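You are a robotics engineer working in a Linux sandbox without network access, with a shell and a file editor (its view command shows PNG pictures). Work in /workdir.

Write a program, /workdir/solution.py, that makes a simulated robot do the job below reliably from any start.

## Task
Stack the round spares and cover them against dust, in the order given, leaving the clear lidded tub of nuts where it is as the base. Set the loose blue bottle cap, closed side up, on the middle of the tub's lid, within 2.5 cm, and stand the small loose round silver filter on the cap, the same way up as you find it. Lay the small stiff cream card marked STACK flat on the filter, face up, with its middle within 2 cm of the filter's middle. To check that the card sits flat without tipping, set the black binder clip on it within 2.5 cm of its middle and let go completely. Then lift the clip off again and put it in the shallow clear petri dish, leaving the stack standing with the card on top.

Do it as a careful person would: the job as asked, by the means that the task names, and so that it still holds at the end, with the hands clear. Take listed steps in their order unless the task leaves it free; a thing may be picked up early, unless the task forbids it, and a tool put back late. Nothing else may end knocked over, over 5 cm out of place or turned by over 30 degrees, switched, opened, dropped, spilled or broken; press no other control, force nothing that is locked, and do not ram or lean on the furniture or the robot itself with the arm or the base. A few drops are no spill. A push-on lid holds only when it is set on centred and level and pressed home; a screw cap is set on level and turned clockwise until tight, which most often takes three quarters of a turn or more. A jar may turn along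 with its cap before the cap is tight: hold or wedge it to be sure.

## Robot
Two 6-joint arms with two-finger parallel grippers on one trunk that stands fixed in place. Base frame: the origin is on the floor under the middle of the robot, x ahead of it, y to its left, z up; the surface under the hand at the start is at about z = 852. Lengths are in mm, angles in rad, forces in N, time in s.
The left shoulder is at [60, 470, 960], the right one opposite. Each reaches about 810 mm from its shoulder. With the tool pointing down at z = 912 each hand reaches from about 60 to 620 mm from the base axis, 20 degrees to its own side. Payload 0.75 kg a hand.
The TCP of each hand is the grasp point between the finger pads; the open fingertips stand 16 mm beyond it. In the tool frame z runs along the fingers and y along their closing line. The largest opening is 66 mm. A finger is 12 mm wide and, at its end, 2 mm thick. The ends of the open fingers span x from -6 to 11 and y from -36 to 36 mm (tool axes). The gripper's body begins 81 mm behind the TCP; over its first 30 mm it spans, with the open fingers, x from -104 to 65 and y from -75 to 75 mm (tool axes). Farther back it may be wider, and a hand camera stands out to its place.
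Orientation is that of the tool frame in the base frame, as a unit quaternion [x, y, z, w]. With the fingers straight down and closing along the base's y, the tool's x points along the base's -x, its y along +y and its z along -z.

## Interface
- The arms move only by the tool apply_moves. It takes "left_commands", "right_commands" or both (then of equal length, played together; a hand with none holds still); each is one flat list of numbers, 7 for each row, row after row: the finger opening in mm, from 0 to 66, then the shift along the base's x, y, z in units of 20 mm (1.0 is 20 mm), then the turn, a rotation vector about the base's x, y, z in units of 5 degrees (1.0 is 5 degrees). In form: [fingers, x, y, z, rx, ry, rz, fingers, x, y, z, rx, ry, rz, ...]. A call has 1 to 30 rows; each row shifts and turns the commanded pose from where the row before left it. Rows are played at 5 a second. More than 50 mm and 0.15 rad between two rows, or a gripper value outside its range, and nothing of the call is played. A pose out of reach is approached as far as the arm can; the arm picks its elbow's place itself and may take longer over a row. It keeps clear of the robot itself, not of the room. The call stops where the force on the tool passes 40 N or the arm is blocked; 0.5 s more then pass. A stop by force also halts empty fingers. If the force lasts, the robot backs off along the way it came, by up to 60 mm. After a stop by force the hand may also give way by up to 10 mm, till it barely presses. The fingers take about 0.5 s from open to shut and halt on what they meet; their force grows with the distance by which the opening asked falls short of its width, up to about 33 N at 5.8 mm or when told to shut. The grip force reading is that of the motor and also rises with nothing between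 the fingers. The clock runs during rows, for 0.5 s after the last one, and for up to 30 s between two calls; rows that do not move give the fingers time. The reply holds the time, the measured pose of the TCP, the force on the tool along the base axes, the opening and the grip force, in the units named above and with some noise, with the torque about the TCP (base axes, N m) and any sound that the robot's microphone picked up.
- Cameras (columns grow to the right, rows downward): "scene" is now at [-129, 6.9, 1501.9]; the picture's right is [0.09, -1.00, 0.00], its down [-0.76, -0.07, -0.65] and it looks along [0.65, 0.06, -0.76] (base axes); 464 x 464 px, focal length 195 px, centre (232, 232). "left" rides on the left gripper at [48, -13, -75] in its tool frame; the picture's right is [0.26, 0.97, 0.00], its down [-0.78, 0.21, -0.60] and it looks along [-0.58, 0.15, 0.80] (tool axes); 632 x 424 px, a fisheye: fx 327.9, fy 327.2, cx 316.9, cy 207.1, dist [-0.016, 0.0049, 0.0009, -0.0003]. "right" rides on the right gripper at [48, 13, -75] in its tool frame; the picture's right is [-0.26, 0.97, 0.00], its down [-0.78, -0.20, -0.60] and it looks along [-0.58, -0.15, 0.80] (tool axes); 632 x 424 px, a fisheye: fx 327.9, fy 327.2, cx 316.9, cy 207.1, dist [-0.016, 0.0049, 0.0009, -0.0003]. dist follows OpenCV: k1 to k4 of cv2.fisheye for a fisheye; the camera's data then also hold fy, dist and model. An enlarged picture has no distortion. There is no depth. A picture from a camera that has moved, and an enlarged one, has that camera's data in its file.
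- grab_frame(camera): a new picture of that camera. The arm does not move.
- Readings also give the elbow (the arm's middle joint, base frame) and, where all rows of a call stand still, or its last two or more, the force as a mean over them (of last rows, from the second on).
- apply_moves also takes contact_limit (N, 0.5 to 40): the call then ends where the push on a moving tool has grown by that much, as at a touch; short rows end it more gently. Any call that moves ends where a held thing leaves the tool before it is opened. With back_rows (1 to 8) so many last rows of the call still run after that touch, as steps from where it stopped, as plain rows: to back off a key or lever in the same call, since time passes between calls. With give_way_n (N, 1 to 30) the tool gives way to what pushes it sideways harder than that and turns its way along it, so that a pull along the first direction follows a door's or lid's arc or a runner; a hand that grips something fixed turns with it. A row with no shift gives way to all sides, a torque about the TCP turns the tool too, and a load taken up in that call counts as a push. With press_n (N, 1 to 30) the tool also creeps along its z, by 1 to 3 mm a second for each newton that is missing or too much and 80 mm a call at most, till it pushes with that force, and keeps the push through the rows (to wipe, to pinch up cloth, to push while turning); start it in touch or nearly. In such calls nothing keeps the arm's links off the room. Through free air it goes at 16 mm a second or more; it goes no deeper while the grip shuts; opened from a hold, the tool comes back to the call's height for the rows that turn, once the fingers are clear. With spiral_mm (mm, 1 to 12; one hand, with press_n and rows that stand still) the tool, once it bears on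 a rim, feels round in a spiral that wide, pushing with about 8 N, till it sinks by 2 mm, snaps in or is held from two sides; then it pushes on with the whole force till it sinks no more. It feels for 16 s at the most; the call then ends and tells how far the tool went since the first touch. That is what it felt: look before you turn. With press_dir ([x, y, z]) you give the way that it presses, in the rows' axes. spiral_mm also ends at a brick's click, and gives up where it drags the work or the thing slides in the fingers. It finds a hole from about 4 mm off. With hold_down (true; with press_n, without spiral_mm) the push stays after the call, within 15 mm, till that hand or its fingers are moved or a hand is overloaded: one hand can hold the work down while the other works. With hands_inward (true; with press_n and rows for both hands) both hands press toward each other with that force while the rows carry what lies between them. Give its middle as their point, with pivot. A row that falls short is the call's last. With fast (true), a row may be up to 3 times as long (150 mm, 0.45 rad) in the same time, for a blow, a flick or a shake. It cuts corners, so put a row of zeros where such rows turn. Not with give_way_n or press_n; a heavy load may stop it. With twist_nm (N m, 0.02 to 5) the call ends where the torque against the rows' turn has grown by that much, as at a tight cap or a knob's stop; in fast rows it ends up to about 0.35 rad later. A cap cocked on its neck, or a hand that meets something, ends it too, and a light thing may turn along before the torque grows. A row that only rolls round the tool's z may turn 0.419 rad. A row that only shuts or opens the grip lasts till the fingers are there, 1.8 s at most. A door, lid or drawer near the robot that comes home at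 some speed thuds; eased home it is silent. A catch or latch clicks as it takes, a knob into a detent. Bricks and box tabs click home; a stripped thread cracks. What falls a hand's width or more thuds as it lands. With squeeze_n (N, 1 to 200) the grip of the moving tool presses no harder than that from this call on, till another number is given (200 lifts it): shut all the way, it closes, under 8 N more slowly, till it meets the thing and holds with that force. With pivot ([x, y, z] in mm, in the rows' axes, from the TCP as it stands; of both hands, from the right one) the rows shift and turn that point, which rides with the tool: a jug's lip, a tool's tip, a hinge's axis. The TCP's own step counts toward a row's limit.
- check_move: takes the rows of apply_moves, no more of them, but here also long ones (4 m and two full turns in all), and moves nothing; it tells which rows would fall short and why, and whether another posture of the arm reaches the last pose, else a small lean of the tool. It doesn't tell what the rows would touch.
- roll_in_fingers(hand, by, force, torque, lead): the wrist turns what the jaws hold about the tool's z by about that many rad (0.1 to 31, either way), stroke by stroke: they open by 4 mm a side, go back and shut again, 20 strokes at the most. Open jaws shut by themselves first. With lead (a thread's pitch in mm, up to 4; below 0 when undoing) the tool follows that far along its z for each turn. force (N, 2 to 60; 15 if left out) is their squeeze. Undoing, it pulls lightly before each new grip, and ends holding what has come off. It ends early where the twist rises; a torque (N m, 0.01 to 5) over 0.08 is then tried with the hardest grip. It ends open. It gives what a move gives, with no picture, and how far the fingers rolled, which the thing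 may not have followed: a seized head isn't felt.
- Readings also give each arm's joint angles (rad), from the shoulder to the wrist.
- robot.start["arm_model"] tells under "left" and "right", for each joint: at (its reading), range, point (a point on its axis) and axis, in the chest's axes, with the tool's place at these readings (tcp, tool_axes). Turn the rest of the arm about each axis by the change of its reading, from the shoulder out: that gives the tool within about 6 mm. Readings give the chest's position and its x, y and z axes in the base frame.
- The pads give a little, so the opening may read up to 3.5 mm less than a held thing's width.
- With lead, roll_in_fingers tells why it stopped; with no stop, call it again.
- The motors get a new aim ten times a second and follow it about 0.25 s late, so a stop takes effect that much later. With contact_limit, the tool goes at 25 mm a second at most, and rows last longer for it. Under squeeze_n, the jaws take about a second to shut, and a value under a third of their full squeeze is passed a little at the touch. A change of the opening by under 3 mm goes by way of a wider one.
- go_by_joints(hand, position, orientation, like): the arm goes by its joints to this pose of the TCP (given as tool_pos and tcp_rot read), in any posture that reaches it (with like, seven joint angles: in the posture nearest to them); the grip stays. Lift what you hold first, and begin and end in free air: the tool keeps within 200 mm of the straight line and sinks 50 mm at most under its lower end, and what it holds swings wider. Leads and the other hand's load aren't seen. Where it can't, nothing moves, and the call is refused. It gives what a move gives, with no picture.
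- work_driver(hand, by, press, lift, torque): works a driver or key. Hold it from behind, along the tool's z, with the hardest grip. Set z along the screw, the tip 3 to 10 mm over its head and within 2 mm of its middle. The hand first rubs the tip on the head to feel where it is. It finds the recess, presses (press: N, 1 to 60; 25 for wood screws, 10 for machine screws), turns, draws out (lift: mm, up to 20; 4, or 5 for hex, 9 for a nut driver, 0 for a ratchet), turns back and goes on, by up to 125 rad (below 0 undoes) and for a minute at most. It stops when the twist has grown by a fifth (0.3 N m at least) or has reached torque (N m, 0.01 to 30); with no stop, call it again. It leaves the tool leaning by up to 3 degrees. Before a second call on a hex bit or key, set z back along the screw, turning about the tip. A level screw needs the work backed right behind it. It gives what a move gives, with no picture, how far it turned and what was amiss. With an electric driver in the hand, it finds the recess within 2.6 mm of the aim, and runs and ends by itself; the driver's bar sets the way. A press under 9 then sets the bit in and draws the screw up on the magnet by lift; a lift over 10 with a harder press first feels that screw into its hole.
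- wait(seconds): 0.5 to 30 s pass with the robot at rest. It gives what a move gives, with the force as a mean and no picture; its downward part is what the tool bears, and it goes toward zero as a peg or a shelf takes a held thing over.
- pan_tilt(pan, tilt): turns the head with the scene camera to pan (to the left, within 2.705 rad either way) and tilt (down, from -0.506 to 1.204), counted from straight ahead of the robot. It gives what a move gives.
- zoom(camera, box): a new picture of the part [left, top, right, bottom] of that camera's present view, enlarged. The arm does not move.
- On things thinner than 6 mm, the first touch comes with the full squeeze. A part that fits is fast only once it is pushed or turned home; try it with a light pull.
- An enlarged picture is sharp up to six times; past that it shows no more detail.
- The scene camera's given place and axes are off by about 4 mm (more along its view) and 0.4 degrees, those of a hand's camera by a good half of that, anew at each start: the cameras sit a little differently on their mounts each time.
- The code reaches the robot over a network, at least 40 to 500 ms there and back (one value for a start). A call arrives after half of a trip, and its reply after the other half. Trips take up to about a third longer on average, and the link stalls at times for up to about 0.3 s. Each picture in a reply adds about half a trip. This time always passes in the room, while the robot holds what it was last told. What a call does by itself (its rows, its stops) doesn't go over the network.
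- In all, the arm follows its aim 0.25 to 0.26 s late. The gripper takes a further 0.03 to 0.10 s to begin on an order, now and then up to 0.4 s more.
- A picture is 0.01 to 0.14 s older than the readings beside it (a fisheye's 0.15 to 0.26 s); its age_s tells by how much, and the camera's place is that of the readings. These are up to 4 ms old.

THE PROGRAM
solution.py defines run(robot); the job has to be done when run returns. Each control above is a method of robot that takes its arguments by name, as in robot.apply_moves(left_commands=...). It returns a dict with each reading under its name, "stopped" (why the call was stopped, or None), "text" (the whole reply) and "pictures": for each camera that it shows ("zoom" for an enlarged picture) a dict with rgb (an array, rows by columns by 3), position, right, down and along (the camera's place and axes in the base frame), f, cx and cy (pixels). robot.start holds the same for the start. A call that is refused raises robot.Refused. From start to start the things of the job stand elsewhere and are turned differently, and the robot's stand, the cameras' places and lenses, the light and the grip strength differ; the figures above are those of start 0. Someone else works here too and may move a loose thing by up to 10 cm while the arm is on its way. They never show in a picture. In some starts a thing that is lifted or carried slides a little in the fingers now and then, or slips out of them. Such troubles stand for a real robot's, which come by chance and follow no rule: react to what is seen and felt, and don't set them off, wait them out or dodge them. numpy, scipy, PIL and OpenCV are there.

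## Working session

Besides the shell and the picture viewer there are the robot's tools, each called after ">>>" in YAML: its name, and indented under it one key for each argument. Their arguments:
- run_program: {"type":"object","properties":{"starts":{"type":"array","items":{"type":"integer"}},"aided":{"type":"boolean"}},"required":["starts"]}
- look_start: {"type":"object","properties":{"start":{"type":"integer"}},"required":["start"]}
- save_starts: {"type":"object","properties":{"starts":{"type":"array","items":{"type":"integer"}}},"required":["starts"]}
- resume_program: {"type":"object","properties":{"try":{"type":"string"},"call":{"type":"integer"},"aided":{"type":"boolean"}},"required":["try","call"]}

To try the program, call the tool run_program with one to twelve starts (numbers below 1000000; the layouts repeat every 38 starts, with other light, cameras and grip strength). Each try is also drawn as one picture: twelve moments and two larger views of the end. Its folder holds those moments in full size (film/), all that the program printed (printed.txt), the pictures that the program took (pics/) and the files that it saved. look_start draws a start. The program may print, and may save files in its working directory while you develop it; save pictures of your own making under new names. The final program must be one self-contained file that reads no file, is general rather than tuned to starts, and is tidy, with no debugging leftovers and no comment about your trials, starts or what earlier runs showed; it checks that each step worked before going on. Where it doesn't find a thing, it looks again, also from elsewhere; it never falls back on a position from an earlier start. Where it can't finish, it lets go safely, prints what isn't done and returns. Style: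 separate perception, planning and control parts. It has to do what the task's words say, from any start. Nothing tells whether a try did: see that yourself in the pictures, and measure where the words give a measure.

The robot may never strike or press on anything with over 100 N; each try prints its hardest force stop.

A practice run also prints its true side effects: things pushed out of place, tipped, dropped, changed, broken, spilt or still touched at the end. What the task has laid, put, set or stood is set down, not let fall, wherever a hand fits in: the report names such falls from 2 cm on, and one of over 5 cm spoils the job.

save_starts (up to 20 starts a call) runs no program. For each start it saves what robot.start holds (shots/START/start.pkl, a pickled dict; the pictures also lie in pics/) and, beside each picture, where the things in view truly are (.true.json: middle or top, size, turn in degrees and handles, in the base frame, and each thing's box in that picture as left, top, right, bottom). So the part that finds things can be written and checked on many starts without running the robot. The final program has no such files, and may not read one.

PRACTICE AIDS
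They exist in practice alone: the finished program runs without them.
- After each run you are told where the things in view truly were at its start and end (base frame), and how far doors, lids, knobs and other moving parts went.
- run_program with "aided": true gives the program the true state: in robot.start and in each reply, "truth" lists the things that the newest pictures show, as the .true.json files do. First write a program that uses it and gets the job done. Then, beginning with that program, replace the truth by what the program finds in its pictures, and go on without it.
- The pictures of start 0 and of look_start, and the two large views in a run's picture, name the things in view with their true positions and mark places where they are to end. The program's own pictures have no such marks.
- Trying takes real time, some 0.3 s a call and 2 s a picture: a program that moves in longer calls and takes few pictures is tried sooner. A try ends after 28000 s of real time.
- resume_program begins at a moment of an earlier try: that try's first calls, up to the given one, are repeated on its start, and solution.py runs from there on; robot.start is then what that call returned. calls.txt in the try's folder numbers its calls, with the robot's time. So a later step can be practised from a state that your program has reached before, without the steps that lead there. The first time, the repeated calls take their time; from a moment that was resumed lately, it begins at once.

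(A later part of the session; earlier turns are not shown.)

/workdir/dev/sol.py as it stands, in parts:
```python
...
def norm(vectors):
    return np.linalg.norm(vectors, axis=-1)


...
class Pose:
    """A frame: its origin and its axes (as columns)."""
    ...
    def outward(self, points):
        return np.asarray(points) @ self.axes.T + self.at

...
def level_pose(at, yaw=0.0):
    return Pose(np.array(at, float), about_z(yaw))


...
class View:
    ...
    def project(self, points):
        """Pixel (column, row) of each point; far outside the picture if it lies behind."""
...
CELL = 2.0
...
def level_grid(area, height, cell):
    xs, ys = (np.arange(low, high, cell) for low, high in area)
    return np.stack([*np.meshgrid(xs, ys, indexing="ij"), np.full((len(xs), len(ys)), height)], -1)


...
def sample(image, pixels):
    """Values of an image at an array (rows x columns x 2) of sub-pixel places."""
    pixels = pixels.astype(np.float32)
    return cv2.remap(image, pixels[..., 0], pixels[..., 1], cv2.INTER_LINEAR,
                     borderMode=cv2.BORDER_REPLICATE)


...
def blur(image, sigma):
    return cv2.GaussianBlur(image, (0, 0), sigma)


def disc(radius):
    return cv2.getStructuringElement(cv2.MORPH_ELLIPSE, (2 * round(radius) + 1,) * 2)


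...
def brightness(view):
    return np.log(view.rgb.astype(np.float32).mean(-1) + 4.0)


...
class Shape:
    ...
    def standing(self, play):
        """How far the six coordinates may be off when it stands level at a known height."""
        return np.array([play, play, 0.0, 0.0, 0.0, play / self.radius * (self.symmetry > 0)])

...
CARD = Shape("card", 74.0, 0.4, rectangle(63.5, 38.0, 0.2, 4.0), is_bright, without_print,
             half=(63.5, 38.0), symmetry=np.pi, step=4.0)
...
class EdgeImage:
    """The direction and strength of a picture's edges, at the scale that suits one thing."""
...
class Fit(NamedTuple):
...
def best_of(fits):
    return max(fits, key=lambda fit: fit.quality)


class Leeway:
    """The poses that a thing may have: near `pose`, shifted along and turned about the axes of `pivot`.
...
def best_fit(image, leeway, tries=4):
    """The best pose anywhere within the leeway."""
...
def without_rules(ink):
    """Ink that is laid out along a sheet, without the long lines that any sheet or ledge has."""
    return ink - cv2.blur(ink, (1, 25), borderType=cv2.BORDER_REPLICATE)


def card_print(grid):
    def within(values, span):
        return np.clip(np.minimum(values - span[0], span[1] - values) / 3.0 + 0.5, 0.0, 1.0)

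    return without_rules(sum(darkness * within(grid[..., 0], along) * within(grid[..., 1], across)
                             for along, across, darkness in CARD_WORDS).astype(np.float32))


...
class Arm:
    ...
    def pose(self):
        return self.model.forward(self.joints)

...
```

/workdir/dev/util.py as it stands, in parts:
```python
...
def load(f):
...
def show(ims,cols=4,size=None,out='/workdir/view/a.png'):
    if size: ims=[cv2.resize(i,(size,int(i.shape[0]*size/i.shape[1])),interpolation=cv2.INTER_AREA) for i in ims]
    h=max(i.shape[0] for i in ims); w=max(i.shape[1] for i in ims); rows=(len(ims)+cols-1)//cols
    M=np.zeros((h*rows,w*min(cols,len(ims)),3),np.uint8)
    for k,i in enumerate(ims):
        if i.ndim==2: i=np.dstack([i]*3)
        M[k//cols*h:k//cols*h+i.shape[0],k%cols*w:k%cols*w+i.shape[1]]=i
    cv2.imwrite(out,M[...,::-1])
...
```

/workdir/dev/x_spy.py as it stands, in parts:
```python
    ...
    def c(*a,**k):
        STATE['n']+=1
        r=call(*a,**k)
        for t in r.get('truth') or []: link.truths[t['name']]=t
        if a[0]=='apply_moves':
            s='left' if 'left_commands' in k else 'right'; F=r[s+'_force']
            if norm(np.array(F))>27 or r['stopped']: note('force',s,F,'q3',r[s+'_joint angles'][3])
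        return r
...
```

View /workdir/runs/033_start87/film.png

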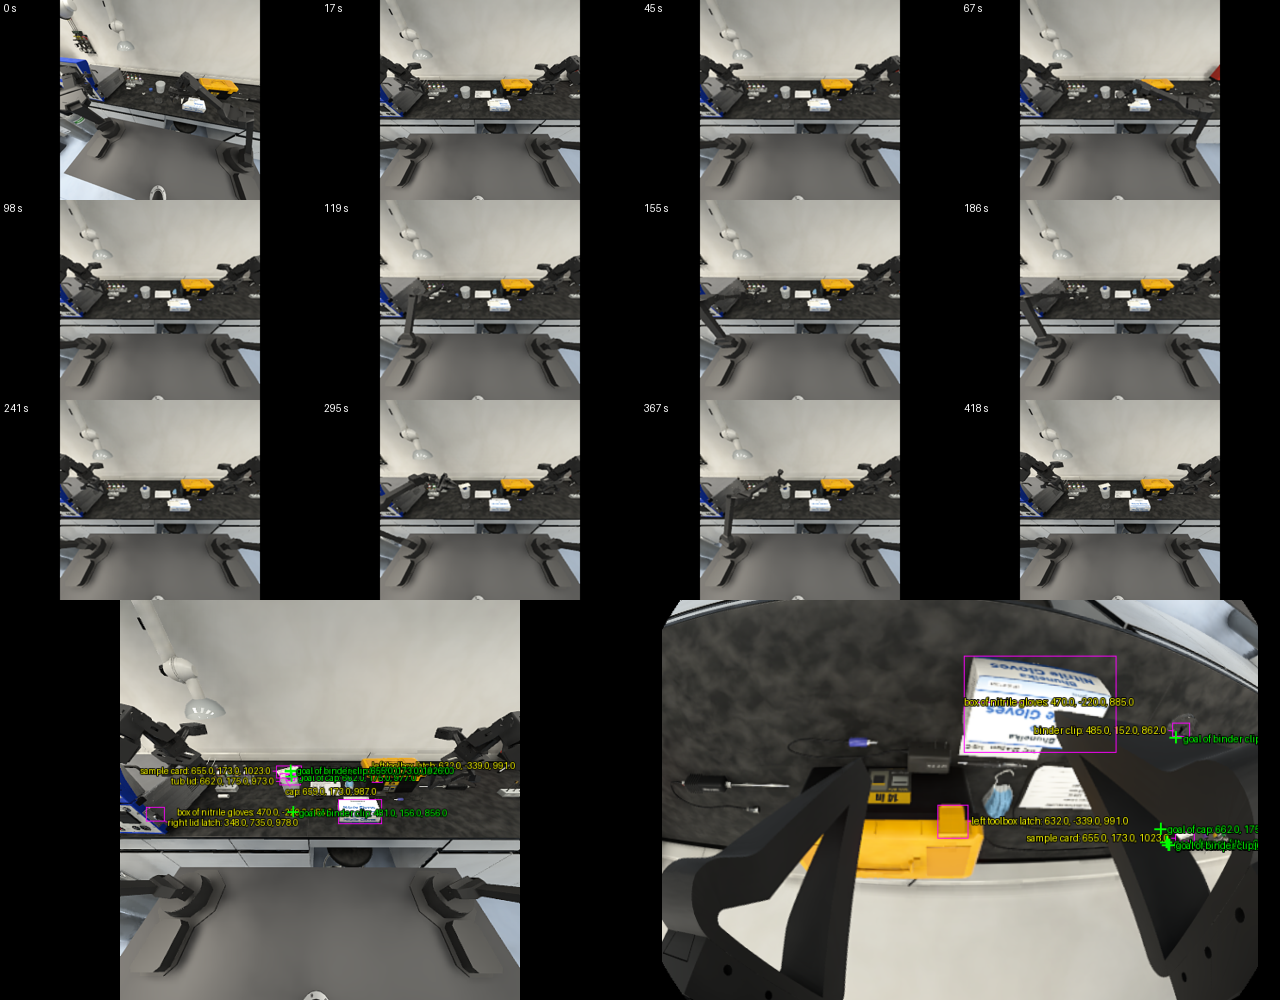

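```bash
cd /workdir; ls -d runs/0[2-3]* | wc -l; for f in runs/*/log.txt; do grep -B3 -A1 "MISHAP.*lost" $f | grep -v "force\|^--" | sed "s|^|$(basename $(dirname $f)) |" | cut -c1-135; done | sed 's/MISHAP the left hand has lost what it held/LOST/' 
```

```text
76
016_start2 [197 t409 v62] dipped [-2.61  2.54 -0.11]
016_start2 [198 t410 v62] width 25.60
016_start2 [200 t415 v62] LOST
016_start2 [201 t415 v63] TRUE mishap ('clip', ([437.0, 48.0, 1029.0], -138.0, 0, [1022.0, 1035.0])) ('card', ([436.0, 45.0, 1023.0], -
016_start5 [167 t338 v42] place card 0.95
016_start5 [169 t344 v43] close cap 0.46 [-2.17 -0.41  0.73] 0.00
016_start5 [170 t344 v44] held card 0.14 [-0.34  0.35 -0.24] [ 0.34  1.09 -0.15] 0.00
016_start5 [170 t344 v44] LOST
016_start5 [171 t344 v45] TRUE mishap ('card', ([382.0, -232.0, 918.0], -91.0, 0, [918.0, 918.0])) ('filter', ([540.0, 128.0, 1011.0], 
020_start18 [211 t389 v66] close dish 0.50 [ 3.12 -1.09 -1.51] 0.00
020_start18 [212 t389 v67] held clip 0.55 [ 0.03 -1.84 -3.07] [-0.54  1.66 -0.39] 25.40
020_start18 [213 t392 v67] LOST
020_start18 [214 t392 v68] TRUE mishap ('clip', ([323.0, 21.0, 862.0], -12.0, 0, [856.0, 868.0])) ('card', ([551.0, 76.0, 1023.0], -76.
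020_start5 [184 t358 v52] dipped [-1.64  3.33 -0.99]
020_start5 [185 t359 v52] width 25.40
020_start5 [187 t364 v52] LOST
020_start5 [188 t364 v53] TRUE mishap ('clip', ([546.0, 125.0, 1029.0], 35.0, 0, [1022.0, 1035.0])) ('card', ([537.0, 128.0, 1023.0], -
025_start52 [85 t159 v18] held filter 0.60 [0.48 0.58 0.9 ] [ 1.29 -1.13 -0.89] 35.60
025_start52 [85 t159 v18] place filter 0.86
025_start52 [86 t162 v18] LOST
025_start52 [87 t162 v19] TRUE mishap ('filter', ([323.0, 156.0, 866.0], -25.0, 163, [848.0, 884.0])) ('cap', ([587.0, 134.0, 987.0], -
028_start55 [198 t360 v68] close dish 0.64 [0.92 0.59 0.42] 0.00
028_start55 [199 t360 v69] held clip 0.51 [-0.75  0.28 -2.52] [-0.5  -5.94  0.24] 25.40
028_start55 [200 t366 v69] LOST
028_start55 [201 t366 v70] TRUE mishap ('clip', ([490.0, -72.0, 867.0], 68.0, 19, [855.0, 880.0])) ('card', ([539.0, 71.0, 1023.0], -77
028_start55 [265 t453 v85] held clip 0.36 [0.54 0.08 0.8 ] [ 0.08 -0.08  0.14] 25.80
028_start55 [265 t453 v85] place clip 1.20
028_start55 [266 t456 v85] LOST
028_start55 [267 t456 v86] TRUE mishap ('clip', ([466.0, -88.0, 869.0], -119.0, 135, [850.0, 888.0])) ('card', ([539.0, 71.0, 1023.0], 
033_start87 [90 t164 v23] eased [1.92 0.75 1.08]
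033_start87 [91 t166 v23] width 35.60
033_start87 [93 t172 v23] LOST
033_start87 [94 t172 v24] TRUE mishap ('filter', ([620.0, 409.0, 863.0], -49.0, 180, [852.0, 874.0])) ('cap', ([661.0, 173.0, 987.0], -
033_start97 [225 t423 v75] held clip 0.56 [-0.98  0.95 -2.35] [0.01 0.01 0.08] 24.80
033_start97 [225 t423 v75] place clip 1.47
033_start97 [227 t433 v75] LOST
033_start97 [228 t433 v76] TRUE mishap ('clip', ([345.0, 115.0, 862.0], 136.0, 0, [856.0, 868.0])) ('card', ([666.0, 109.0, 1023.0], -6
```

```bash
cd /workdir; grep -n "" runs/033_start89/log.txt | sed -n '/place clip/,$p' | head -22 | cut -c1-200; cat dev/looks.py; cat src/40_eyes.py
```

```text
112:[190 t370 v63] place clip 2.11
113:[192 t378 v64] close card 0.75 [-2.84  0.97  2.  ] -1.30
114:[193 t378 v65] held clip 0.68 [-0.15  0.27 -1.32] [ 0.02 -0.   -0.03] 25.70
115:[194 t381 v65] force left [-21.9, 16.6, -8.1] q3 0.82
116:[198 t387 v65] force left [-22.1, 15.8, -7.3] q3 0.81
117:[199 t388 v65] force left [-21.7, 17.0, -8.5] q3 0.80
118:[200 t390 v65] settle 1.59
119:[201 t390 v66] close card 0.64 [-1.05  0.81  1.55] -0.91
120:[202 t390 v67] held clip 0.58 [ 0.23 -0.03  1.67] [ 0.02 -0.   -0.01] 25.70
121:[203 t393 v67] eased [0.53 0.39 0.07]
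122:[204 t393 v68] TRUE down ('clip', ([626.0, 98.0, 1029.0], 60.0, 2, [1022.0, 1036.0])) ('card', ([617.0, 101.0, 1022.0], -69.0, 0, [1022.0, 1023.0]))
123:[208 t405 v69] scene card 0.46 [0.32 0.02 0.  ] -0.35
124:[209 t405 v69] search card scene [(0.4, [668.0, 235.0, 918.0]), (0.32, [625.0, 101.0, 1022.0])]
125:[211 t405 v71] again card [(0.33, [625.0, 101.0, 1022.0]), (0.29, [651.0, 241.0, 918.0])]
126:[220 t405 v71] search card scene [(0.42, [625.0, -147.0, 918.0]), (0.38, [781.0, -70.0, 918.0]), (0.34, [677.0, 70.0, 918.0])]
127:[223 t405 v74] again card [(0.33, [625.0, -147.0, 918.0]), (0.32, [672.0, 64.0, 918.0]), (0.25, [767.0, -68.0, 918.0])]
128:[232 t405 v74] search card scene [(0.38, [470.0, -306.0, 918.0]), (0.37, [736.0, 213.0, 918.0]), (0.36, [528.0, -236.0, 918.0])]
129:[235 t405 v77] again card [(0.34, [528.0, -235.0, 918.0]), (0.33, [471.0, -307.0, 918.0]), (0.26, [737.0, 214.0, 918.0])]
130:[241 t432 v77] search card left [(0.39, [517.0, 72.0, 918.0]), (0.35, [746.0, 119.0, 918.0])]
131:[247 t442 v77] search card right [(0.41, [567.0, -90.0, 918.0]), (0.39, [567.0, -90.0, 918.0]), (0.35, [559.0, 2.0, 918.0])]
132:[253 t451 v77] search card left [(0.25, [255.0, 151.0, 918.0])]
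133:[259 t458 v77] search card left [(0.04, [317.0, 459.0, 918.0])]
from t9 import *
SH['glove box']=BOX
d=load('/workdir/runs/'+sys.argv[1]+'/views.pkl'); L=d['looks']; idx=[int(a) for a in sys.argv[2:]] or range(len(L)); ims=[]
for i in idx:
    l=L[i]; v=l['view']; s=SH[l['shape']]
    im=draw(v,dots=[edges_of(v,s,l['pose'])],gamma=.8)
    if v.hidden is not None: cv2.drawContours(im,cv2.findContours(v.hidden.astype(np.uint8),0,1)[0],-1,(0,255,0),1)
    im=cv2.resize(im,(380,380),interpolation=cv2.INTER_AREA); cv2.putText(im,'%d %s %s'%(i,v.camera,s.name),(3,14),0,.5,(255,255,0),1,cv2.LINE_AA); ims.append(im)
show(ims,4)
# ======================================================================================
# Perception: looking for the things and measuring them
# ======================================================================================

SEARCH_AREA = ((220.0, 780.0), (-400.0, 520.0))
TILE_MIDDLES = np.array([(x, y, BENCH_Z) for x, ys in ((360, (420, 220, 20, -180, -380)), (610, (420, 180, -60, -300)))
                         for y in ys])
CONVINCING = {TUB: 0.45, CAP: 0.38, FILTER: 0.45, CARD: 0.64, BOX: 0.26, CLIP: 0.38, DISH: 0.34}
PRESENT = 0.32  # the least quality of a fit from close by that bears out a thing's expected place
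LID_RIM, TOOLBOX_HEIGHT = 133.0, 185.0


def candidates(view, shape, places, count=4):
    """The likeliest poses, well apart, of a thing that stands at one of these places."""
    if shape is CARD:
        middle = places.mean(0)
        return [read_card(view, level_pose(middle), norm(places - middle).max(), np.radians(np.arange(0, 360, 2.5)))]
    image = EdgeImage(view, shape, np.median(places, axis=0))
    if shape is CLIP:
        busyness = image.busyness(places)
        places = places[busyness >= min(0.28, busyness.max())]
    yaws = np.arange(0.0, max(shape.symmetry, 0.01), 1.5 * shape.step / shape.radius)
    scores = image.agreement(yaws, places)
    found = []
    for _ in range(count):
        turn, place = np.unravel_index(scores.argmax(), scores.shape)
        if scores[turn, place] < 0.05:
            break
        leeway = Leeway(level_pose(places[place], yaws[turn]), shape.standing(1.5 * shape.step))
        fit = refine(image, leeway, (shape.step, 0.5 * shape.step, 0.5))[0]
        found.append(Fit(fit.pose, (0.6 * fit.quality + 0.4 * scores[turn, place]) * image.plainness(fit.pose)))
        scores[np.ix_(np.abs(wrap(yaws - yaws[turn])) < 0.6, norm(places - places[place]) < 12.0)] = 0.0
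    return found


def search(shape, views, places):
    """The poses at which the thing seems to stand, each place judged in the picture that holds it best."""
    middles = places + shape.height / 2 * UP
    best = np.argmin([np.abs(view.project(middles) - view.size / 2).max(-1) for view in views], axis=0)
    fits = []
    for number, view in enumerate(views):
        chosen = places[(best == number) & view.shows(middles)]
        chosen = chosen[colour_fits(view, shape, chosen)] if len(chosen) else chosen
        fits += candidates(view, shape, chosen) if len(chosen) else []
    return fits


def places_about(shape, middle, reach):
    places = level_grid([(value - reach, value + reach) for value in middle[:2]], middle[2], shape.step)
    return places[norm(places - middle) < reach]


def shortlist(shape, fits, count=3):
    """The poses of the best fits that lie apart from each other."""
    least, poses = 0.6 * max([0.8 * CONVINCING[shape], *(fit.quality for fit in fits)]), []
    for fit in sorted(fits, key=lambda fit: -fit.quality):
        if fit.quality > least and all(norm(fit.pose.at - pose.at) > 3.0 * shape.step for pose in poses):
            poses.append(fit.pose)
    return poses[:count]


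def find_toolbox(view, bench):
    """A block that holds the toolbox, by its yellow lid, and the block's pose; None if none is in view."""
    red, green, blue = view.rgb.astype(float).transpose(2, 0, 1)
    yellow = ((red > 2.0 * blue + 25.0) & (green > 1.5 * blue + 10.0) & (red > green)).astype(np.uint8)
    count, labels, sizes, _ = cv2.connectedComponentsWithStats(cv2.morphologyEx(yellow, cv2.MORPH_OPEN, disc(2)))
    if count < 2 or sizes[1:, cv2.CC_STAT_AREA].max() < 400:
        return None
    lid = view.on_level(np.argwhere(labels == 1 + sizes[1:, cv2.CC_STAT_AREA].argmax())[:, ::-1], bench + LID_RIM)
    low, high = lid.min(0)[:2], lid.max(0)[:2]
    return (Shape("toolbox", norm(high - low) / 2, TOOLBOX_HEIGHT, half=tuple((high - low) / 2)),
            level_pose(np.r_[(low + high) / 2, bench]))


def is_same(shape, pose, other):
    return norm(pose.at - other.at) < 8.0 and abs(wrap(pose.yaw - other.yaw, shape.symmetry or 0.1)) < 0.3


class Eyes:
    """Takes the pictures and measures things in them."""

    def __init__(self, link):
        self.link = link

    def tile(self, camera, middle, reach=110.0):
        return self.link.close_up(camera, middle + reach * spokes(8))

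    def close_up(self, camera, shape, pose):
        return self.link.close_up(camera, pose.outward(shape.bounds(10.0)))

    def measure(self, camera, shape, *leeways):
        """The thing's pose in a new picture; each of the ever wider leeways has to give a clearly better fit."""
        pose = leeways[0].pose
        image = EdgeImage(self.close_up(camera, shape, pose), shape, pose.at)
        fits = [best_fit(image, leeway) for leeway in leeways]
        fit = best_of(Fit(fit.pose, fit.quality - 0.05 * rank) for rank, fit in enumerate(fits))
        if shape is CARD and camera == "scene" and fit.quality < 0.6:  # glare can wipe out its edges
            return best_of([fit, read_card(image.view, pose, 12.0, np.radians(np.arange(-12.0, 12.5)))])
        return fit
```

```bash
cd /workdir/dev; python3 looks.py 033_start89 45 55 68 69 70 71; cp view/a.png view/b.png; python3 looks.py 033_start87 20 22 23 25 27 28 30 32; sed -n '/^def read_card/,$p' ../src/30_shapes.py; grep -n "PRINT\b" -A12 ../src/30_shapes.py | head -50
```

```text
def read_card(view, frame, reach, yaws):
    """The card's pose in the plane of this frame, within `reach` of it, by the words that are printed on it."""
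    scale = view.focal[0] / norm(frame.at - view.pose.at)
    ink = cv2.morphologyEx(brightness(view), cv2.MORPH_BLACKHAT, disc(1.5 * scale))
    ink = blur(np.minimum(ink, 1.0) * view.visible, 1.2 * scale)
    inner, outer = (level_grid([(3.0 - half - rim, half + rim - 2.0) for half in CARD.half], 0.0, CELL)
                    for rim in (0.0, reach + 2.0 * CELL))
    words, fits = card_print(inner), []
    own = np.sum(words ** 2)
    for yaw in yaws:
        turned = frame @ level_pose(np.zeros(3), yaw)
        seen = without_rules(sample(ink, view.project(turned.outward(outer))))
        energy = cv2.matchTemplate(seen ** 2, np.ones_like(words), cv2.TM_CCORR)
        scores = cv2.matchTemplate(seen, words, cv2.TM_CCORR) / np.sqrt(own * np.maximum(energy, 0.1 * own))
        i, j = 1 + np.array(np.unravel_index(scores[1:-1, 1:-1].argmax(), scores[1:-1, 1:-1].shape))
        fine = np.clip([peak_offset(*scores[i - 1:i + 2, j]), peak_offset(*scores[i, j - 1:j + 2]), 0.0], -0.5, 0.5)
        fits.append(Fit(turned @ Pose(outer[i, j] - inner[0, 0] + CELL * fine), scores[i, j]))
    return best_of(fits)


def colour_fits(view, shape, places):
    """At which places the picture's colours would suit the thing."""
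    image = np.log(view.rgb.astype(np.float32) + 4.0)
    shade = image.mean(-1)
    bench = np.median(image[np.abs(shade - np.percentile(shade, 25)) < 0.15], axis=0)
    scale = view.focal[0] / np.median(norm(places - view.pose.at))
    image = blur(image - bench, max(1.0, 2.0 * scale))
    middle = places + min(shape.height, shape.edges[:, 2].max()) * UP
    rings = [sample_all(image, view.project(middle[:, None] + radius * spokes(count)))
             for radius, count in ((0.42 * shape.radius, 11), (1.5 * shape.radius + 5.0, 5))]
    return shape.colours(*rings) & view.shows(middle)cp: cannot stat 'view/a.png': No such file or directory
```

View /workdir/dev/view/b.png

```text
The path /workdir/dev/view/b.png does not exist. Please provide a valid path.
```

View /workdir/dev/view/a.png

```text
The path /workdir/dev/view/a.png does not exist. Please provide a valid path.
```

```bash
cd /workdir/dev; ls ../view | head -3; python3 looks.py 033_start89 45 55 68 69 70 71; cp ../view/a.png ../view/b.png; python3 looks.py 033_start87 20 22 23 25 27 28 30 32; sed -n '1,/^def read_card/p' ../src/30_shapes.py
```

```text
a.png
b.png
c.png
# ======================================================================================
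# Perception: the things' shapes, and how they are matched to pictures
# ======================================================================================
# An edge is a row of 13 numbers: a point, the edge's direction there, the outward normals
# of the two faces that meet in it, and 1 if it shows only where it is part of the outline.


def edge_rows(points, directions, face, other_face, outline_only=False):
    parts = np.broadcast_arrays(points, unit(directions), face, other_face)
    return np.column_stack([*parts, np.full(len(points), float(outline_only))])


def spokes(count, start=0.0):
    angles = (np.arange(count) + start) * 2 * np.pi / count
    return np.column_stack([np.cos(angles), np.sin(angles), np.zeros(count)])


def rim(radius, height, facing=0.0, count=48):
    """A level circle: the top (1) or bottom (-1) edge of a cylinder, or (0) one seen from all sides."""
    outward = spokes(count)
    faces = (facing * UP, outward) if facing else (UP, -UP)
    return edge_rows(radius * outward + height * UP, np.cross(UP, outward), *faces)


def flank(radii, heights, count=5):
    """The two straight lines that bound a cylinder or cone in a picture."""
    direction = (radii[1] - radii[0]) * spokes(48) + (heights[1] - heights[0]) * UP
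    return np.vstack([edge_rows(radii[0] * spokes(48) + heights[0] * UP + share * direction, direction,
                                spokes(48, -0.5), spokes(48, 0.5), True)
                      for share in (np.arange(count) + 0.5) / count])


def line(corners, step, faces=(UP, -UP), outline_only=False):
    rows = []
    for start, end in zip(np.array(corners[:-1], float), np.array(corners[1:], float)):
        count = max(1, round(norm(end - start) / step))
        shares = (np.arange(count)[:, None] + 0.5) / count
        rows.append(edge_rows(start + shares * (end - start), end - start, *np.array(faces, float), outline_only))
    return np.vstack(rows)


def rectangle(length, width, height, step):
    return line([(length, width, height), (-length, width, height), (-length, -width, height),
                 (length, -width, height), (length, width, height)], step)


def block_outline(length, width, height):
    rows = []
    for outward in spokes(4):
        along = np.cross(UP, outward)
        ends = [(outward + sign * along) * [length, width, 0.0] for sign in (-1.0, 1.0)]
        rows += [line([end + height * UP for end in ends], 8.0, (UP, outward), True),
                 line(ends, 8.0, (-UP, outward), True),
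                 line([ends[1], ends[1] + height * UP], 8.0, (outward, along), True)]
    return np.vstack(rows)


def mirrored(edges):
    return np.vstack([edges, edges * np.r_[[1.0, -1.0, 1.0] * 4, 1.0]])


def clip_edges():
    """The clip on its side: x runs from its mouth through its spine (the origin) to its handles."""
    top, side, back = (-0.45, 0.0, 0.9), (0.0, 1.0, 0.0), (1.0, 0.0, 0.0)
    mouth, shoulder, heel = (-19.4, 12.7, 2.0), (0.0, 12.7, 11.3), (0.0, 12.7, 1.6)
    return mirrored(np.vstack([
        line([(-19.4, 0.0, 2.0), mouth, shoulder, (0.0, 0.0, 11.3)], 2.5),
        line([mouth, heel], 3.0, (side, side)),
        line([heel, shoulder], 3.0, (side, back)),
        line([(-14.6, 8.0, 6.4), (4.0, 5.0, 14.7), (19.2, 7.8, 22.2), (19.2, 0.0, 22.2)], 2.5, (top, back)),
        line([(6.0, 5.3, 2.2), (19.1, 7.7, 2.2), (19.1, 0.0, 2.2)], 3.0)]))


CLIP_PLATE = np.array([(x, y, 11.3 + 0.48 * x)
                       for x in np.arange(-17.5, -2.0, 1.5) for y in np.arange(-10.5, 11.0, 1.5)])


@dataclass(frozen=True, eq=False)
class Shape:
    """A thing as it stands: the origin is in the middle of its underside."""
    name: str
    radius: float
    height: float
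    edges: np.ndarray = None
    colours: Callable = None
    tone: Callable = None
    half: tuple = None  # half its length and width, unless it is round
    wall: float = 0.0  # of a hollow thing
    symmetry: float = 0.0  # the turn after which it looks the same; 0 for round things
    detail: float = 0.25  # the finest edge detail that is worth looking at
    step: float = 2.5  # of the grid on which it is searched
    plain: np.ndarray = None  # points of a face that has one even shade

    def bounds(self, margin=0.0):
        side = self.radius + margin
        return np.array([[x, y, z] for x in (-side, side) for y in (-side, side) for z in (0.0, self.height)])

    def distance(self, points):
        """How far each point (given in the thing's frame) is outside it."""
        if self.half is None:
            beside = norm(points[..., :2]) - self.radius
        else:
            over = np.abs(points[..., :2]) - self.half
            beside = norm(np.maximum(over, 0.0)) + np.minimum(over.max(-1), 0.0)
        if self.wall:
            beside = np.maximum(beside, -beside - self.wall)
        above = np.abs(points[..., 2] - self.height / 2) - self.height / 2
        return np.hypot(np.maximum(beside, 0.0), np.maximum(above, 0.0)) + np.minimum(np.maximum(beside, above), 0.0)

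    def standing(self, play):
        """How far the six coordinates may be off when it stands level at a known height."""
        return np.array([play, play, 0.0, 0.0, 0.0, play / self.radius * (self.symmetry > 0)])

    def seen(self, eyes):
        """Which edges face each eye (given in the thing's frame)."""
        points, facing = self.edges[:, :3], []
        for normals in (self.edges[:, 6:9], self.edges[:, 9:12]):
            facing.append(eyes @ normals.T > (points * normals).sum(1))
        return np.where(self.edges[:, 12] > 0, facing[0] ^ facing[1], facing[0] | facing[1])


# Colour tests: rings of log colours on the thing and round it, both relative to the bench.
def typical(ring):
    return np.median(ring, axis=-2)


def shade_of(ring):
    return typical(ring).mean(-1)


def is_blue(on, _):
    red, green, blue = typical(on).T
    return (blue - green > 0.2) & (green > red)


def is_bright(on, _):
    return shade_of(on) > 0.45


def is_pale(on, around):
    return is_bright(on, around) & (np.ptp(typical(on), axis=-1) < 0.4)


def is_pale_spot(on, around):
    return is_pale(on, around) & (shade_of(on) - shade_of(around) > 0.35)


def is_dark(on, _):
    return (shade_of(on) < 0.9) & (np.ptp(typical(on), axis=-1) < 0.3)


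def is_on_dark(on, around):
    return is_dark(on, around) & (shade_of(around) < 0.8)


# Tones: what is kept of a picture (with `scale` pixels to the mm) when its edges are taken.
def without_print(image, scale):
    """Brightness with fine dark print wiped out, and how yellow each spot is."""
    yellow = cv2.medianBlur(image[..., :2].min(-1) - image[..., 2], 5)
    return np.dstack([cv2.morphologyEx(image.mean(-1), cv2.MORPH_CLOSE, disc(1.5 * scale)), 3.0 * yellow])


def silhouette(image, scale):
    """All that is much brighter than the bench, in one even shade."""
    shade = np.minimum(image.max(-1), 2.2 * np.percentile(image.max(-1), 25))
    return np.dstack([cv2.morphologyEx(shade, cv2.MORPH_CLOSE, disc(2.5 * scale))] * 2)


TUB = Shape("tub", 60.5, 122.0, np.vstack([rim(60.5, 122.0, 1, 72), flank((48.0, 57.0), (0.0, 108.0), 10),
                                           rim(48.0, 0.0, -1)]), is_pale, detail=0.5, step=5.0)
CAP = Shape("cap", 23.5, 26.0, np.vstack([rim(23.3, 25.7, 1), flank((23.5, 23.5), (0.0, 25.0)),
                                          rim(23.5, 0.0, -1)]), is_blue)
FILTER = Shape("filter", 18.5, 22.0, np.vstack([rim(18.3, 14.4, 1), flank((18.5, 18.5), (6.8, 14.3), 3),
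                                                rim(18.4, 6.8, -1), rim(14.7, 14.6, 0, 24)]), is_pale_spot)
CARD = Shape("card", 74.0, 0.4, rectangle(63.5, 38.0, 0.2, 4.0), is_bright, without_print,
             half=(63.5, 38.0), symmetry=np.pi, step=4.0)
BOX = Shape("glove box", 124.0, 66.0, block_outline(107.5, 61.0, 66.0), is_bright, silhouette,
            half=(107.5, 61.0), symmetry=np.pi, detail=0.8, step=6.0)
CLIP = Shape("clip", 23.0, 23.0, clip_edges(), is_dark, half=(20.0, 13.0), symmetry=2 * np.pi, detail=0.5, step=1.8,
             plain=CLIP_PLATE)
DISH = Shape("dish", 44.0, 14.0, np.vstack([rim(43.5, 14.0, 0, 64), rim(43.5, 1.0)]), is_on_dark,
             wall=4.0, detail=0.7, step=3.0)


def shares(support, seen, normals):
    """The mean support of the edges that are seen, for each of four directions in the picture."""
    weights = (normals @ spokes(8)[:4, :2].T) ** 2
    return (support * seen) @ weights / (seen @ weights + 4.0)


def balanced(share):
    """One figure from the four shares, which is high only if all of them are."""
    return (share.min(-1) + share.mean(-1)) / 2


class EdgeImage:
    """The direction and strength of a picture's edges, at the scale that suits one thing."""

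    def __init__(self, view, shape, place):
        self.view, self.shape = view, shape
        self.scale = view.focal[0] / norm(place - view.pose.at)
        self.grain = max(0.8, shape.detail * self.scale)
        image = view.rgb.astype(np.float32)
        if shape.tone:
            image = shape.tone(image, self.scale)
        image = blur(image, 0.7 * self.grain)
        across, down = (cv2.Sobel(image, cv2.CV_32F, *order) for order in ((1, 0), (0, 1)))
        tensor = blur(np.dstack([(across ** 2 - down ** 2).sum(-1), 2 * (across * down).sum(-1),
                                 (across ** 2 + down ** 2).sum(-1)]), self.grain)
        self.tensor = tensor / (6.0 * np.median(tensor[..., 2]) + 1.0)
        self.visible = view.visible.astype(np.uint8)
        self.visible[:2] = self.visible[-2:] = self.visible[:, :2] = self.visible[:, -2:] = 0

    def busyness(self, places):
        """How much detail there is round each place."""
        detail = blur(self.tensor[..., 2] / (self.tensor[..., 2] + 1.0) * self.visible, 7.0 * self.scale)
        return sample_all(detail, self.view.project(places + self.shape.height / 3 * UP))

    def plainness(self, pose):
        """1, or less if there are dark marks on the thing's plain face: print has edges that suit any shape."""
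        if self.shape.plain is None:
            return 1.0
        pixels = self.view.project(pose.outward(self.shape.plain))[None]
        shades = sample(blur(brightness(self.view), 0.8), pixels)[sample(self.visible, pixels) > 0]
        return np.clip(1.3 - np.ptp(np.percentile(shades, (8, 50))), 0.4, 1.0) if len(shades) else 1.0

    def agreement(self, yaws, places):
        """For each yaw and place, how much of the shape's edges the picture bears out."""
        view, shape = self.view, self.shape
        directions = self._directions(0.4 * shape.step)
        block = max(view.focal[0] / self.scale / 30.0, 5.0 * shape.step)
        blocks = np.unique(places // block, axis=0, return_inverse=True)[1].ravel()
        scores = np.zeros((len(yaws), len(places)))
        for members in (blocks == number for number in range(blocks.max() + 1)):
            middle, rise = places[members].mean(0), shape.height / 2 * UP
            shifts = view.project(places[members] + rise) - view.project(middle + rise)
            for row, yaw in enumerate(yaws):
                _, pixels, normals = self._laid(level_pose(middle, yaw))
                scores[row, members] = self._score(directions, pixels + shifts[:, None], normals)
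        return scores

    def support(self, leeway, amounts):
        """The same for each of these poses within a leeway, and the pixels of the shape's edges there."""
        points, _, normals = self._laid(leeway.pose)
        pixels = self.view.project(leeway.points_for(amounts, points))
        return self._score(self._directions(0.6), pixels, normals), pixels

    def trace(self, pose, reach):
        """The thing's points in view, the nearest fitting edge for each, its normal and a weight."""
        points, pixels, normals = self._laid(pose)
        shown = sample(self.visible, pixels[None])[0] > 0
        points, pixels, normals = points[shown], pixels[shown], normals[shown]
        if not shown.any():
            return points, pixels, normals, np.zeros(0)
        steps = np.linspace(-1.0, 1.0, 31)
        reach = max(reach * self.scale, 2.5 * self.grain)
        spots = pixels[:, None] + reach * steps[:, None] * normals[:, None]
        strength = np.sqrt(np.maximum(self._along(sample(self.tensor, spots), normals[:, None]), 0.0))
        peaks = (strength[:, 1:-1] >= strength[:, :-2]) & (strength[:, 1:-1] >= strength[:, 2:])
        merit = peaks * np.sqrt(strength[:, 1:-1]) * np.exp(-1.5 * steps[1:-1] ** 2)
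        best, rows = merit.argmax(1) + 1, np.arange(len(points))
        before, peak, after = (strength[rows, best + k] for k in (-1, 0, 1))
        offsets = reach * (steps[best] + np.clip(peak_offset(before, peak, after), -0.5, 0.5) / 15.0)
        weights = (merit.max(1) > 0) * peak ** 2 / (peak ** 2 + 1.0)
        return points, pixels + offsets[:, None] * normals, normals, weights

    def _directions(self, softness):
        return blur(self.tensor[..., :2] / (self.tensor[..., 2:] + 1.0), max(0.5, softness * self.scale))

    def _score(self, directions, pixels, normals):
        return balanced(shares(self._along(sample(directions, pixels), normals), sample(self.visible, pixels), normals))

    def _laid(self, pose):
        """The points of the edges that face the camera, their pixels, and the edges' normals there."""
        edges = self.shape.edges[self.shape.seen(pose.inward(self.view.pose.at))]
        pixels = self.view.project(pose.outward(edges[:, :3]))
        along = unit(self.view.project(pose.outward(edges[:, :3] + 0.5 * edges[:, 3:6])) - pixels)
        return edges[:, :3], pixels, along[:, ::-1] * [1.0, -1.0]

    @staticmethod
    def _along(tensor, normals):
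        across, down = normals[..., 0], normals[..., 1]
        return tensor[..., 0] * (across ** 2 - down ** 2) + tensor[..., 1] * 2 * across * down


class Fit(NamedTuple):
    pose: Pose
    quality: float  # the share of the shape's edges that the picture bears out


def best_of(fits):
    return max(fits, key=lambda fit: fit.quality)


class Leeway:
    """The poses that a thing may have: near `pose`, shifted along and turned about the axes of `pivot`.

    `spread` tells how far each of these six coordinates is likely to be off; 0 fixes it."""

    def __init__(self, pose, spread, pivot=None):
        self.pose, self.pivot = pose, pivot or Pose(pose.at)
        self.steps = np.diag(np.array(spread, float))[np.array(spread) > 0]

    def pose_for(self, amounts):
        change = amounts @ self.steps
        return self.pivot @ Pose(change[:3], turn_by(change[3:])) @ self.pivot.inverse() @ self.pose

    def points_for(self, amounts, points):
        """Where the thing's points are for each row of amounts."""
        changes, points = amounts @ self.steps, self.pivot.inward(self.pose.outward(points))
        turns = Rotation.from_rotvec(changes[:, 3:]).as_matrix()
        return self.pivot.outward(points @ turns.transpose(0, 2, 1) + changes[:, None, :3])


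def refine(image, leeway, reaches, amounts=None):
    """The pose that fits the picture's edges, each looked for within ever smaller reaches."""
    def misses(amounts):
        return ((image.view.project(leeway.pose_for(amounts).outward(points)) - found) * normals).sum(1) / image.grain

    def costs(amounts):
        miss = misses(amounts)
        return np.r_[np.sign(miss) * np.sqrt(weights * np.log1p(miss ** 2)), amounts]

    amounts = np.zeros(len(leeway.steps)) if amounts is None else amounts
    for reach in reaches:
        points, found, normals, weights = image.trace(leeway.pose_for(amounts), reach)
        amounts = least_squares(costs, amounts, method="lm", xtol=1e-4, ftol=1e-4).x
    support = weights * (np.abs(misses(amounts)) < 1.3)
    return Fit(leeway.pose_for(amounts), balanced(shares(support, support >= 0, normals))), norm(amounts)


def best_fit(image, leeway, tries=4):
    """The best pose anywhere within the leeway."""
    amounts = 2.2 * (2.0 * qmc.Halton(len(leeway.steps), seed=0).random(2000) - 1.0)
    scores, pixels = image.support(leeway, amounts)
    starts = [None]
    for _ in range(tries):
        best = np.argmax(scores - 0.004 * (amounts ** 2).sum(1))
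        starts.append(amounts[best])
        scores[norm(pixels - pixels[best]).mean(1) < 1.2 * image.scale] = -1.0
    fits = [refine(image, leeway, (1.5, 0.8, 0.5), start) for start in starts]
    return max(fits, key=lambda pair: pair[0].quality - 0.01 * pair[1] ** 2)[0]


CARD_WORDS = (  # "SAMPLE CARD", "STACK" and four headings: their spans along and across the card, and their darkness
    ((-57.0, -18.0), (26.0, 33.0), 0.43), ((-15.5, 11.0), (26.0, 33.0), 0.43), ((21.5, 56.5), (25.5, 33.5), 0.42),
    ((-56.5, -35.0), (10.5, 17.0), 0.3), ((-56.5, -32.0), (-3.5, 3.0), 0.27), ((-57.0, -38.0), (-15.5, -9.5), 0.3),
    ((-57.0, -29.0), (-30.0, -25.0), 0.23))


def without_rules(ink):
    """Ink that is laid out along a sheet, without the long lines that any sheet or ledge has."""
    return ink - cv2.blur(ink, (1, 25), borderType=cv2.BORDER_REPLICATE)


def card_print(grid):
    def within(values, span):
        return np.clip(np.minimum(values - span[0], span[1] - values) / 3.0 + 0.5, 0.0, 1.0)

    return without_rules(sum(darkness * within(grid[..., 0], along) * within(grid[..., 1], across)
                             for along, across, darkness in CARD_WORDS).astype(np.float32))


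def read_card(view, frame, reach, yaws):
```

View /workdir/view/b.png

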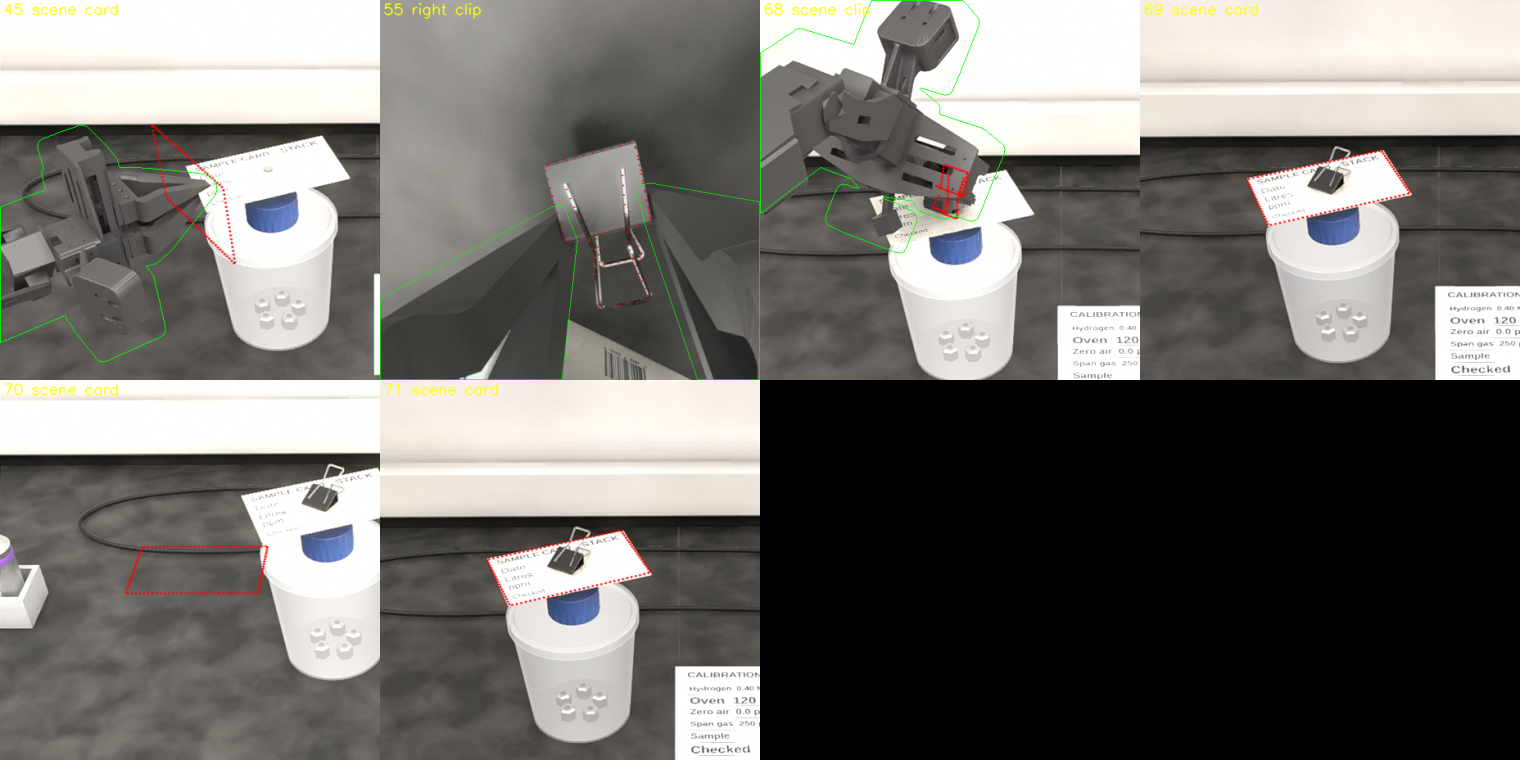

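View /workdir/view/a.png

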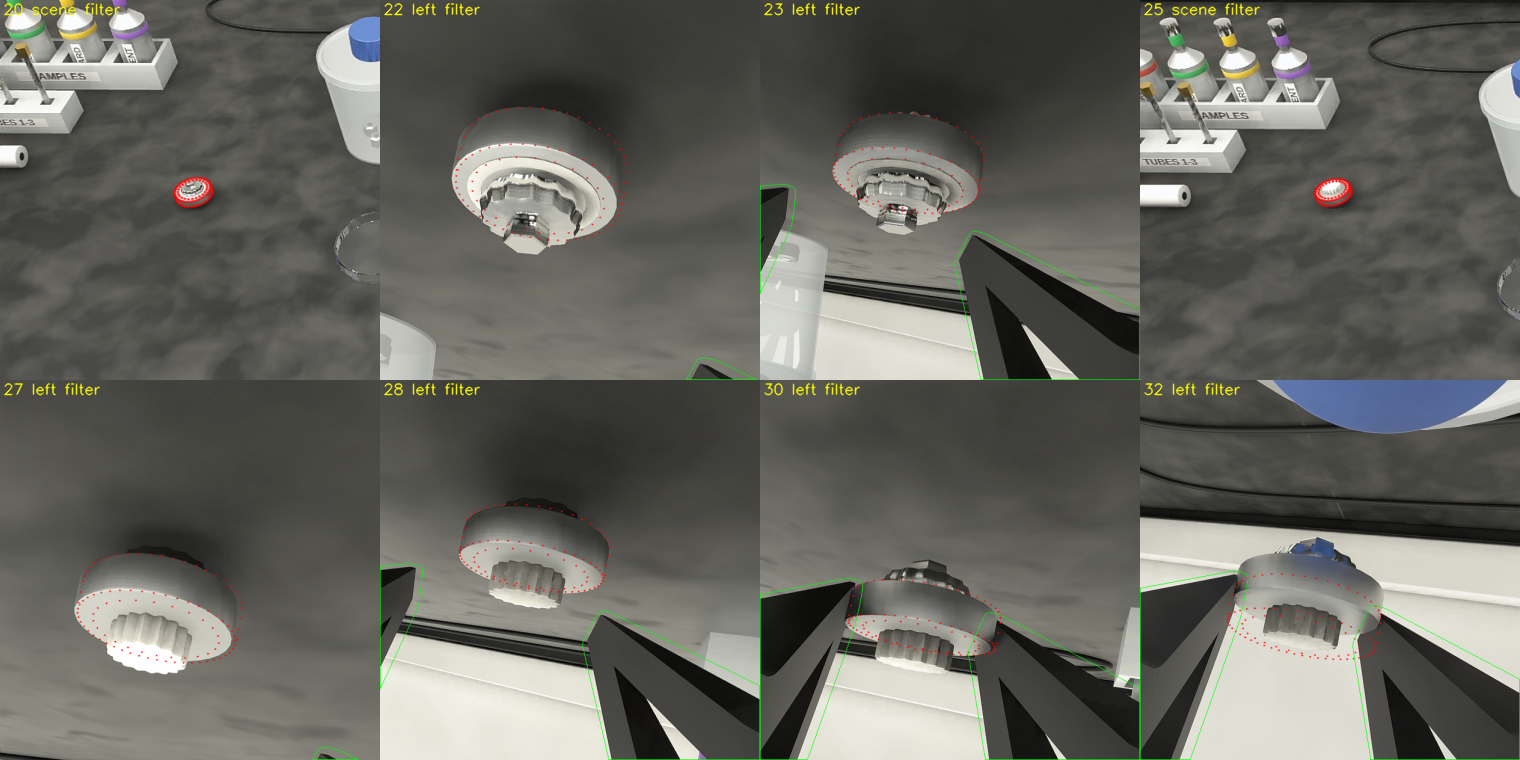

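```bash
cd /workdir/dev; cat t9.py | head -30; grep -n "def brightness" -A4 ../src/*.py; cat > t64.py <<'E'
from t9 import *
import glob,pickle
# collect scene card views with truth: (run, idx, kind, view, pose)
out=[]
for f in sorted(glob.glob('/workdir/runs/03[03]_*/views.pkl')+glob.glob('/workdir/runs/02[58]_*/views.pkl')):
    d=load(f)
    for i,l in enumerate(d['looks']):
        if l['shape']=='card' and l['view'].camera=='scene':
            t=l['truth'].get('sample card'); c=l['truth'].get('binder clip')
            if t and c and (c.get('centre') or c.get('top'))[2]>1020 and abs(l['pose'].at[2]-1022)<4 and l['pose'].lean<.02 and min(norm(h.at-l['pose'].at) for h in l['hand'].values())>200:
                out.append((f.split('/')[-2],i,l['view'],l['pose'],t)); break
pickle.dump(out,open('clipcard.pkl','wb')); print(len(out))
E
python3 t64.py
```

```text
from util import *
NAMES={'tub':'tub lid','cap':'cap','filter':'spare filter','card':'sample card','clip':'binder clip','dish':'weighing dish'}
SH={s.name:s for s in(TUB,CAP,FILTER,CARD,CLIP,DISH)}
def true_pose(T,n):
    t=T[NAMES[n]]; c=t.get('centre') or t['top']
    return level_pose([c[0],c[1],918 if n=='card' else 852],np.radians(t['yaw']-90*(n=='clip')))
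def edges_of(v,s,p): return p.outward(s.edges[s.seen(p.inward(v.pose.at)),:3])
def crop(v,s,p,size=300,dots=True,text=None,gamma=.8,m=1.25):
    u=v.project(p.outward(s.bounds())); c=(u.min(0)+u.max(0))/2; h=(u.max(0)-u.min(0)).max()/2*m; k=size/(2*h)
    im=cv2.warpAffine(v.rgb,np.array([[k,0,size/2-k*c[0]],[0,k,size/2-k*c[1]]]),(size,size),flags=cv2.INTER_CUBIC)
    im=(255*(im/255.)**gamma).astype(np.uint8)
    if dots:
        for q in (v.project(edges_of(v,s,p))-c)*k+size/2: cv2.circle(im,(int(q[0]*16),int(q[1]*16)),10,(255,0,0),-1,cv2.LINE_AA,4)
    if text: cv2.putText(im,text,(3,14),0,.45,(255,255,0),1,cv2.LINE_AA)
    return im
if __name__=='__main__':
  n=sys.argv[1]; s=SH[n]; ims=[]
  for run in sorted(glob.glob('../runs/009_start*')):
    d=load(run+'/survey.pkl'); cal=calib(d); tp=true_pose(d['truth'],n); t0=time.time(); F=[]
    step={'tub':5,'card':5,'dish':3}.get(n,2.5)
    G=level_grid(((220,780),(-400,520)),tp.at[2],step).reshape(-1,3)
    for v in d['tiles']:
        v=cal.corrected(v); F+=[(q,p,v) for q,p in candidates(v,s,G,step)]
    F.sort(key=lambda f:-f[0]); good=[f for f in F if norm(f[1].at-tp.at)<12]; bad=[f for f in F if norm(f[1].at-tp.at)>=12]
    print(run[-7:],'t %.1f'%(time.time()-t0),'true',[('%.2f'%q,(p.at-tp.at)[:2].round(1).tolist(),int(np.degrees(wrap(p.yaw-tp.yaw,s.symmetry))) if s.symmetry else '') for q,p,v in good[:2]],'false',[('%.2f'%q,p.at[:2].round().tolist()) for q,p,v in bad[:2]])
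    for L in(good,bad):
        ims.append(crop(L[0][2],s,L[0][1],250,text='%s %.2f'%(run[-7:],L[0][0])) if L else np.zeros((250,250,3),np.uint8))
  show(ims,6)
../src/20_calibration.py:43:def brightness(view):
../src/20_calibration.py-44-    return np.log(view.rgb.astype(np.float32).mean(-1) + 4.0)
../src/20_calibration.py-45-
../src/20_calibration.py-46-
../src/20_calibration.py-47-def bench_pattern(view, grid):
39
```

```bash
cd /workdir/dev; cat > t65.py <<'E'
from t9 import *
import pickle,sol
L=pickle.load(open('clipcard.pkl','rb'))
def read2(view, frame, reach, yaws, mode, ims=None):
    scale = view.focal[0] / norm(frame.at - view.pose.at)
    shade=brightness(view)
    paper=cv2.morphologyEx(shade,cv2.MORPH_CLOSE,disc(1.5*scale))
    ink=np.minimum(paper-shade,1.0)*view.visible
    if mode==1:
        ink=ink*(cv2.erode(paper,disc(1.5*scale))>cv2.dilate(paper,disc(8*scale))-0.5)
    if mode==2:
        ink=ink*(cv2.erode(paper,disc(2.5*scale))>paper.max()-0.7)
    ink = blur(ink.astype(np.float32), 1.2 * scale)
    if ims is not None: ims.append(cv2.resize(np.dstack([np.clip(ink*600,0,255).astype(np.uint8)]*3),(380,380)))
    inner, outer = (level_grid([(3.0 - half - rim, half + rim - 2.0) for half in CARD.half], 0.0, CELL) for rim in (0.0, reach + 2.0 * CELL))
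    words, fits = card_print(inner), []
    own = np.sum(words ** 2)
    for yaw in yaws:
        turned = frame @ level_pose(np.zeros(3), yaw)
        seen = without_rules(sample(ink, view.project(turned.outward(outer))))
        energy = cv2.matchTemplate(seen ** 2, np.ones_like(words), cv2.TM_CCORR)
        scores = cv2.matchTemplate(seen, words, cv2.TM_CCORR) / np.sqrt(own * np.maximum(energy, 0.1 * own))
        i, j = 1 + np.array(np.unravel_index(scores[1:-1, 1:-1].argmax(), scores[1:-1, 1:-1].shape))
        fits.append(Fit(turned @ Pose(outer[i, j] - inner[0, 0]), scores[i, j]))
    return best_of(fits)
if __name__=='__main__':
  ims=[];R=[]
  for k,(run,i,v,p,t) in enumerate(L):
    e=best_fit(EdgeImage(v,CARD,p.at),Leeway(p,CARD.standing(3.5)))
    r=[read2(v,p,12.,np.radians(np.arange(-12,12.5,2)),m,ims if run[-2:] in('89','91','65','87') else None) for m in (0,1,2)]
    R.append([e.quality]+[x.quality for x in r]+[norm(r[1].pose.at-e.pose.at)])
  R=np.array(R); print(np.sort(R,0)[:6].round(2)); print(np.median(R,0),R.max(0)); show(ims,3)
E
python3 t65.py
```

```text
[[0.46 0.07 0.14 0.15 0.03]
 [0.56 0.07 0.15 0.16 0.03]
 [0.6  0.09 0.16 0.17 0.04]
 [0.6  0.1  0.16 0.17 0.06]
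 [0.61 0.1  0.16 0.17 0.09]
 [0.61 0.1  0.17 0.17 0.25]]
[0.85 0.43 0.6  0.61 1.59] [ 0.91  0.79  0.85  0.85 23.23]
```

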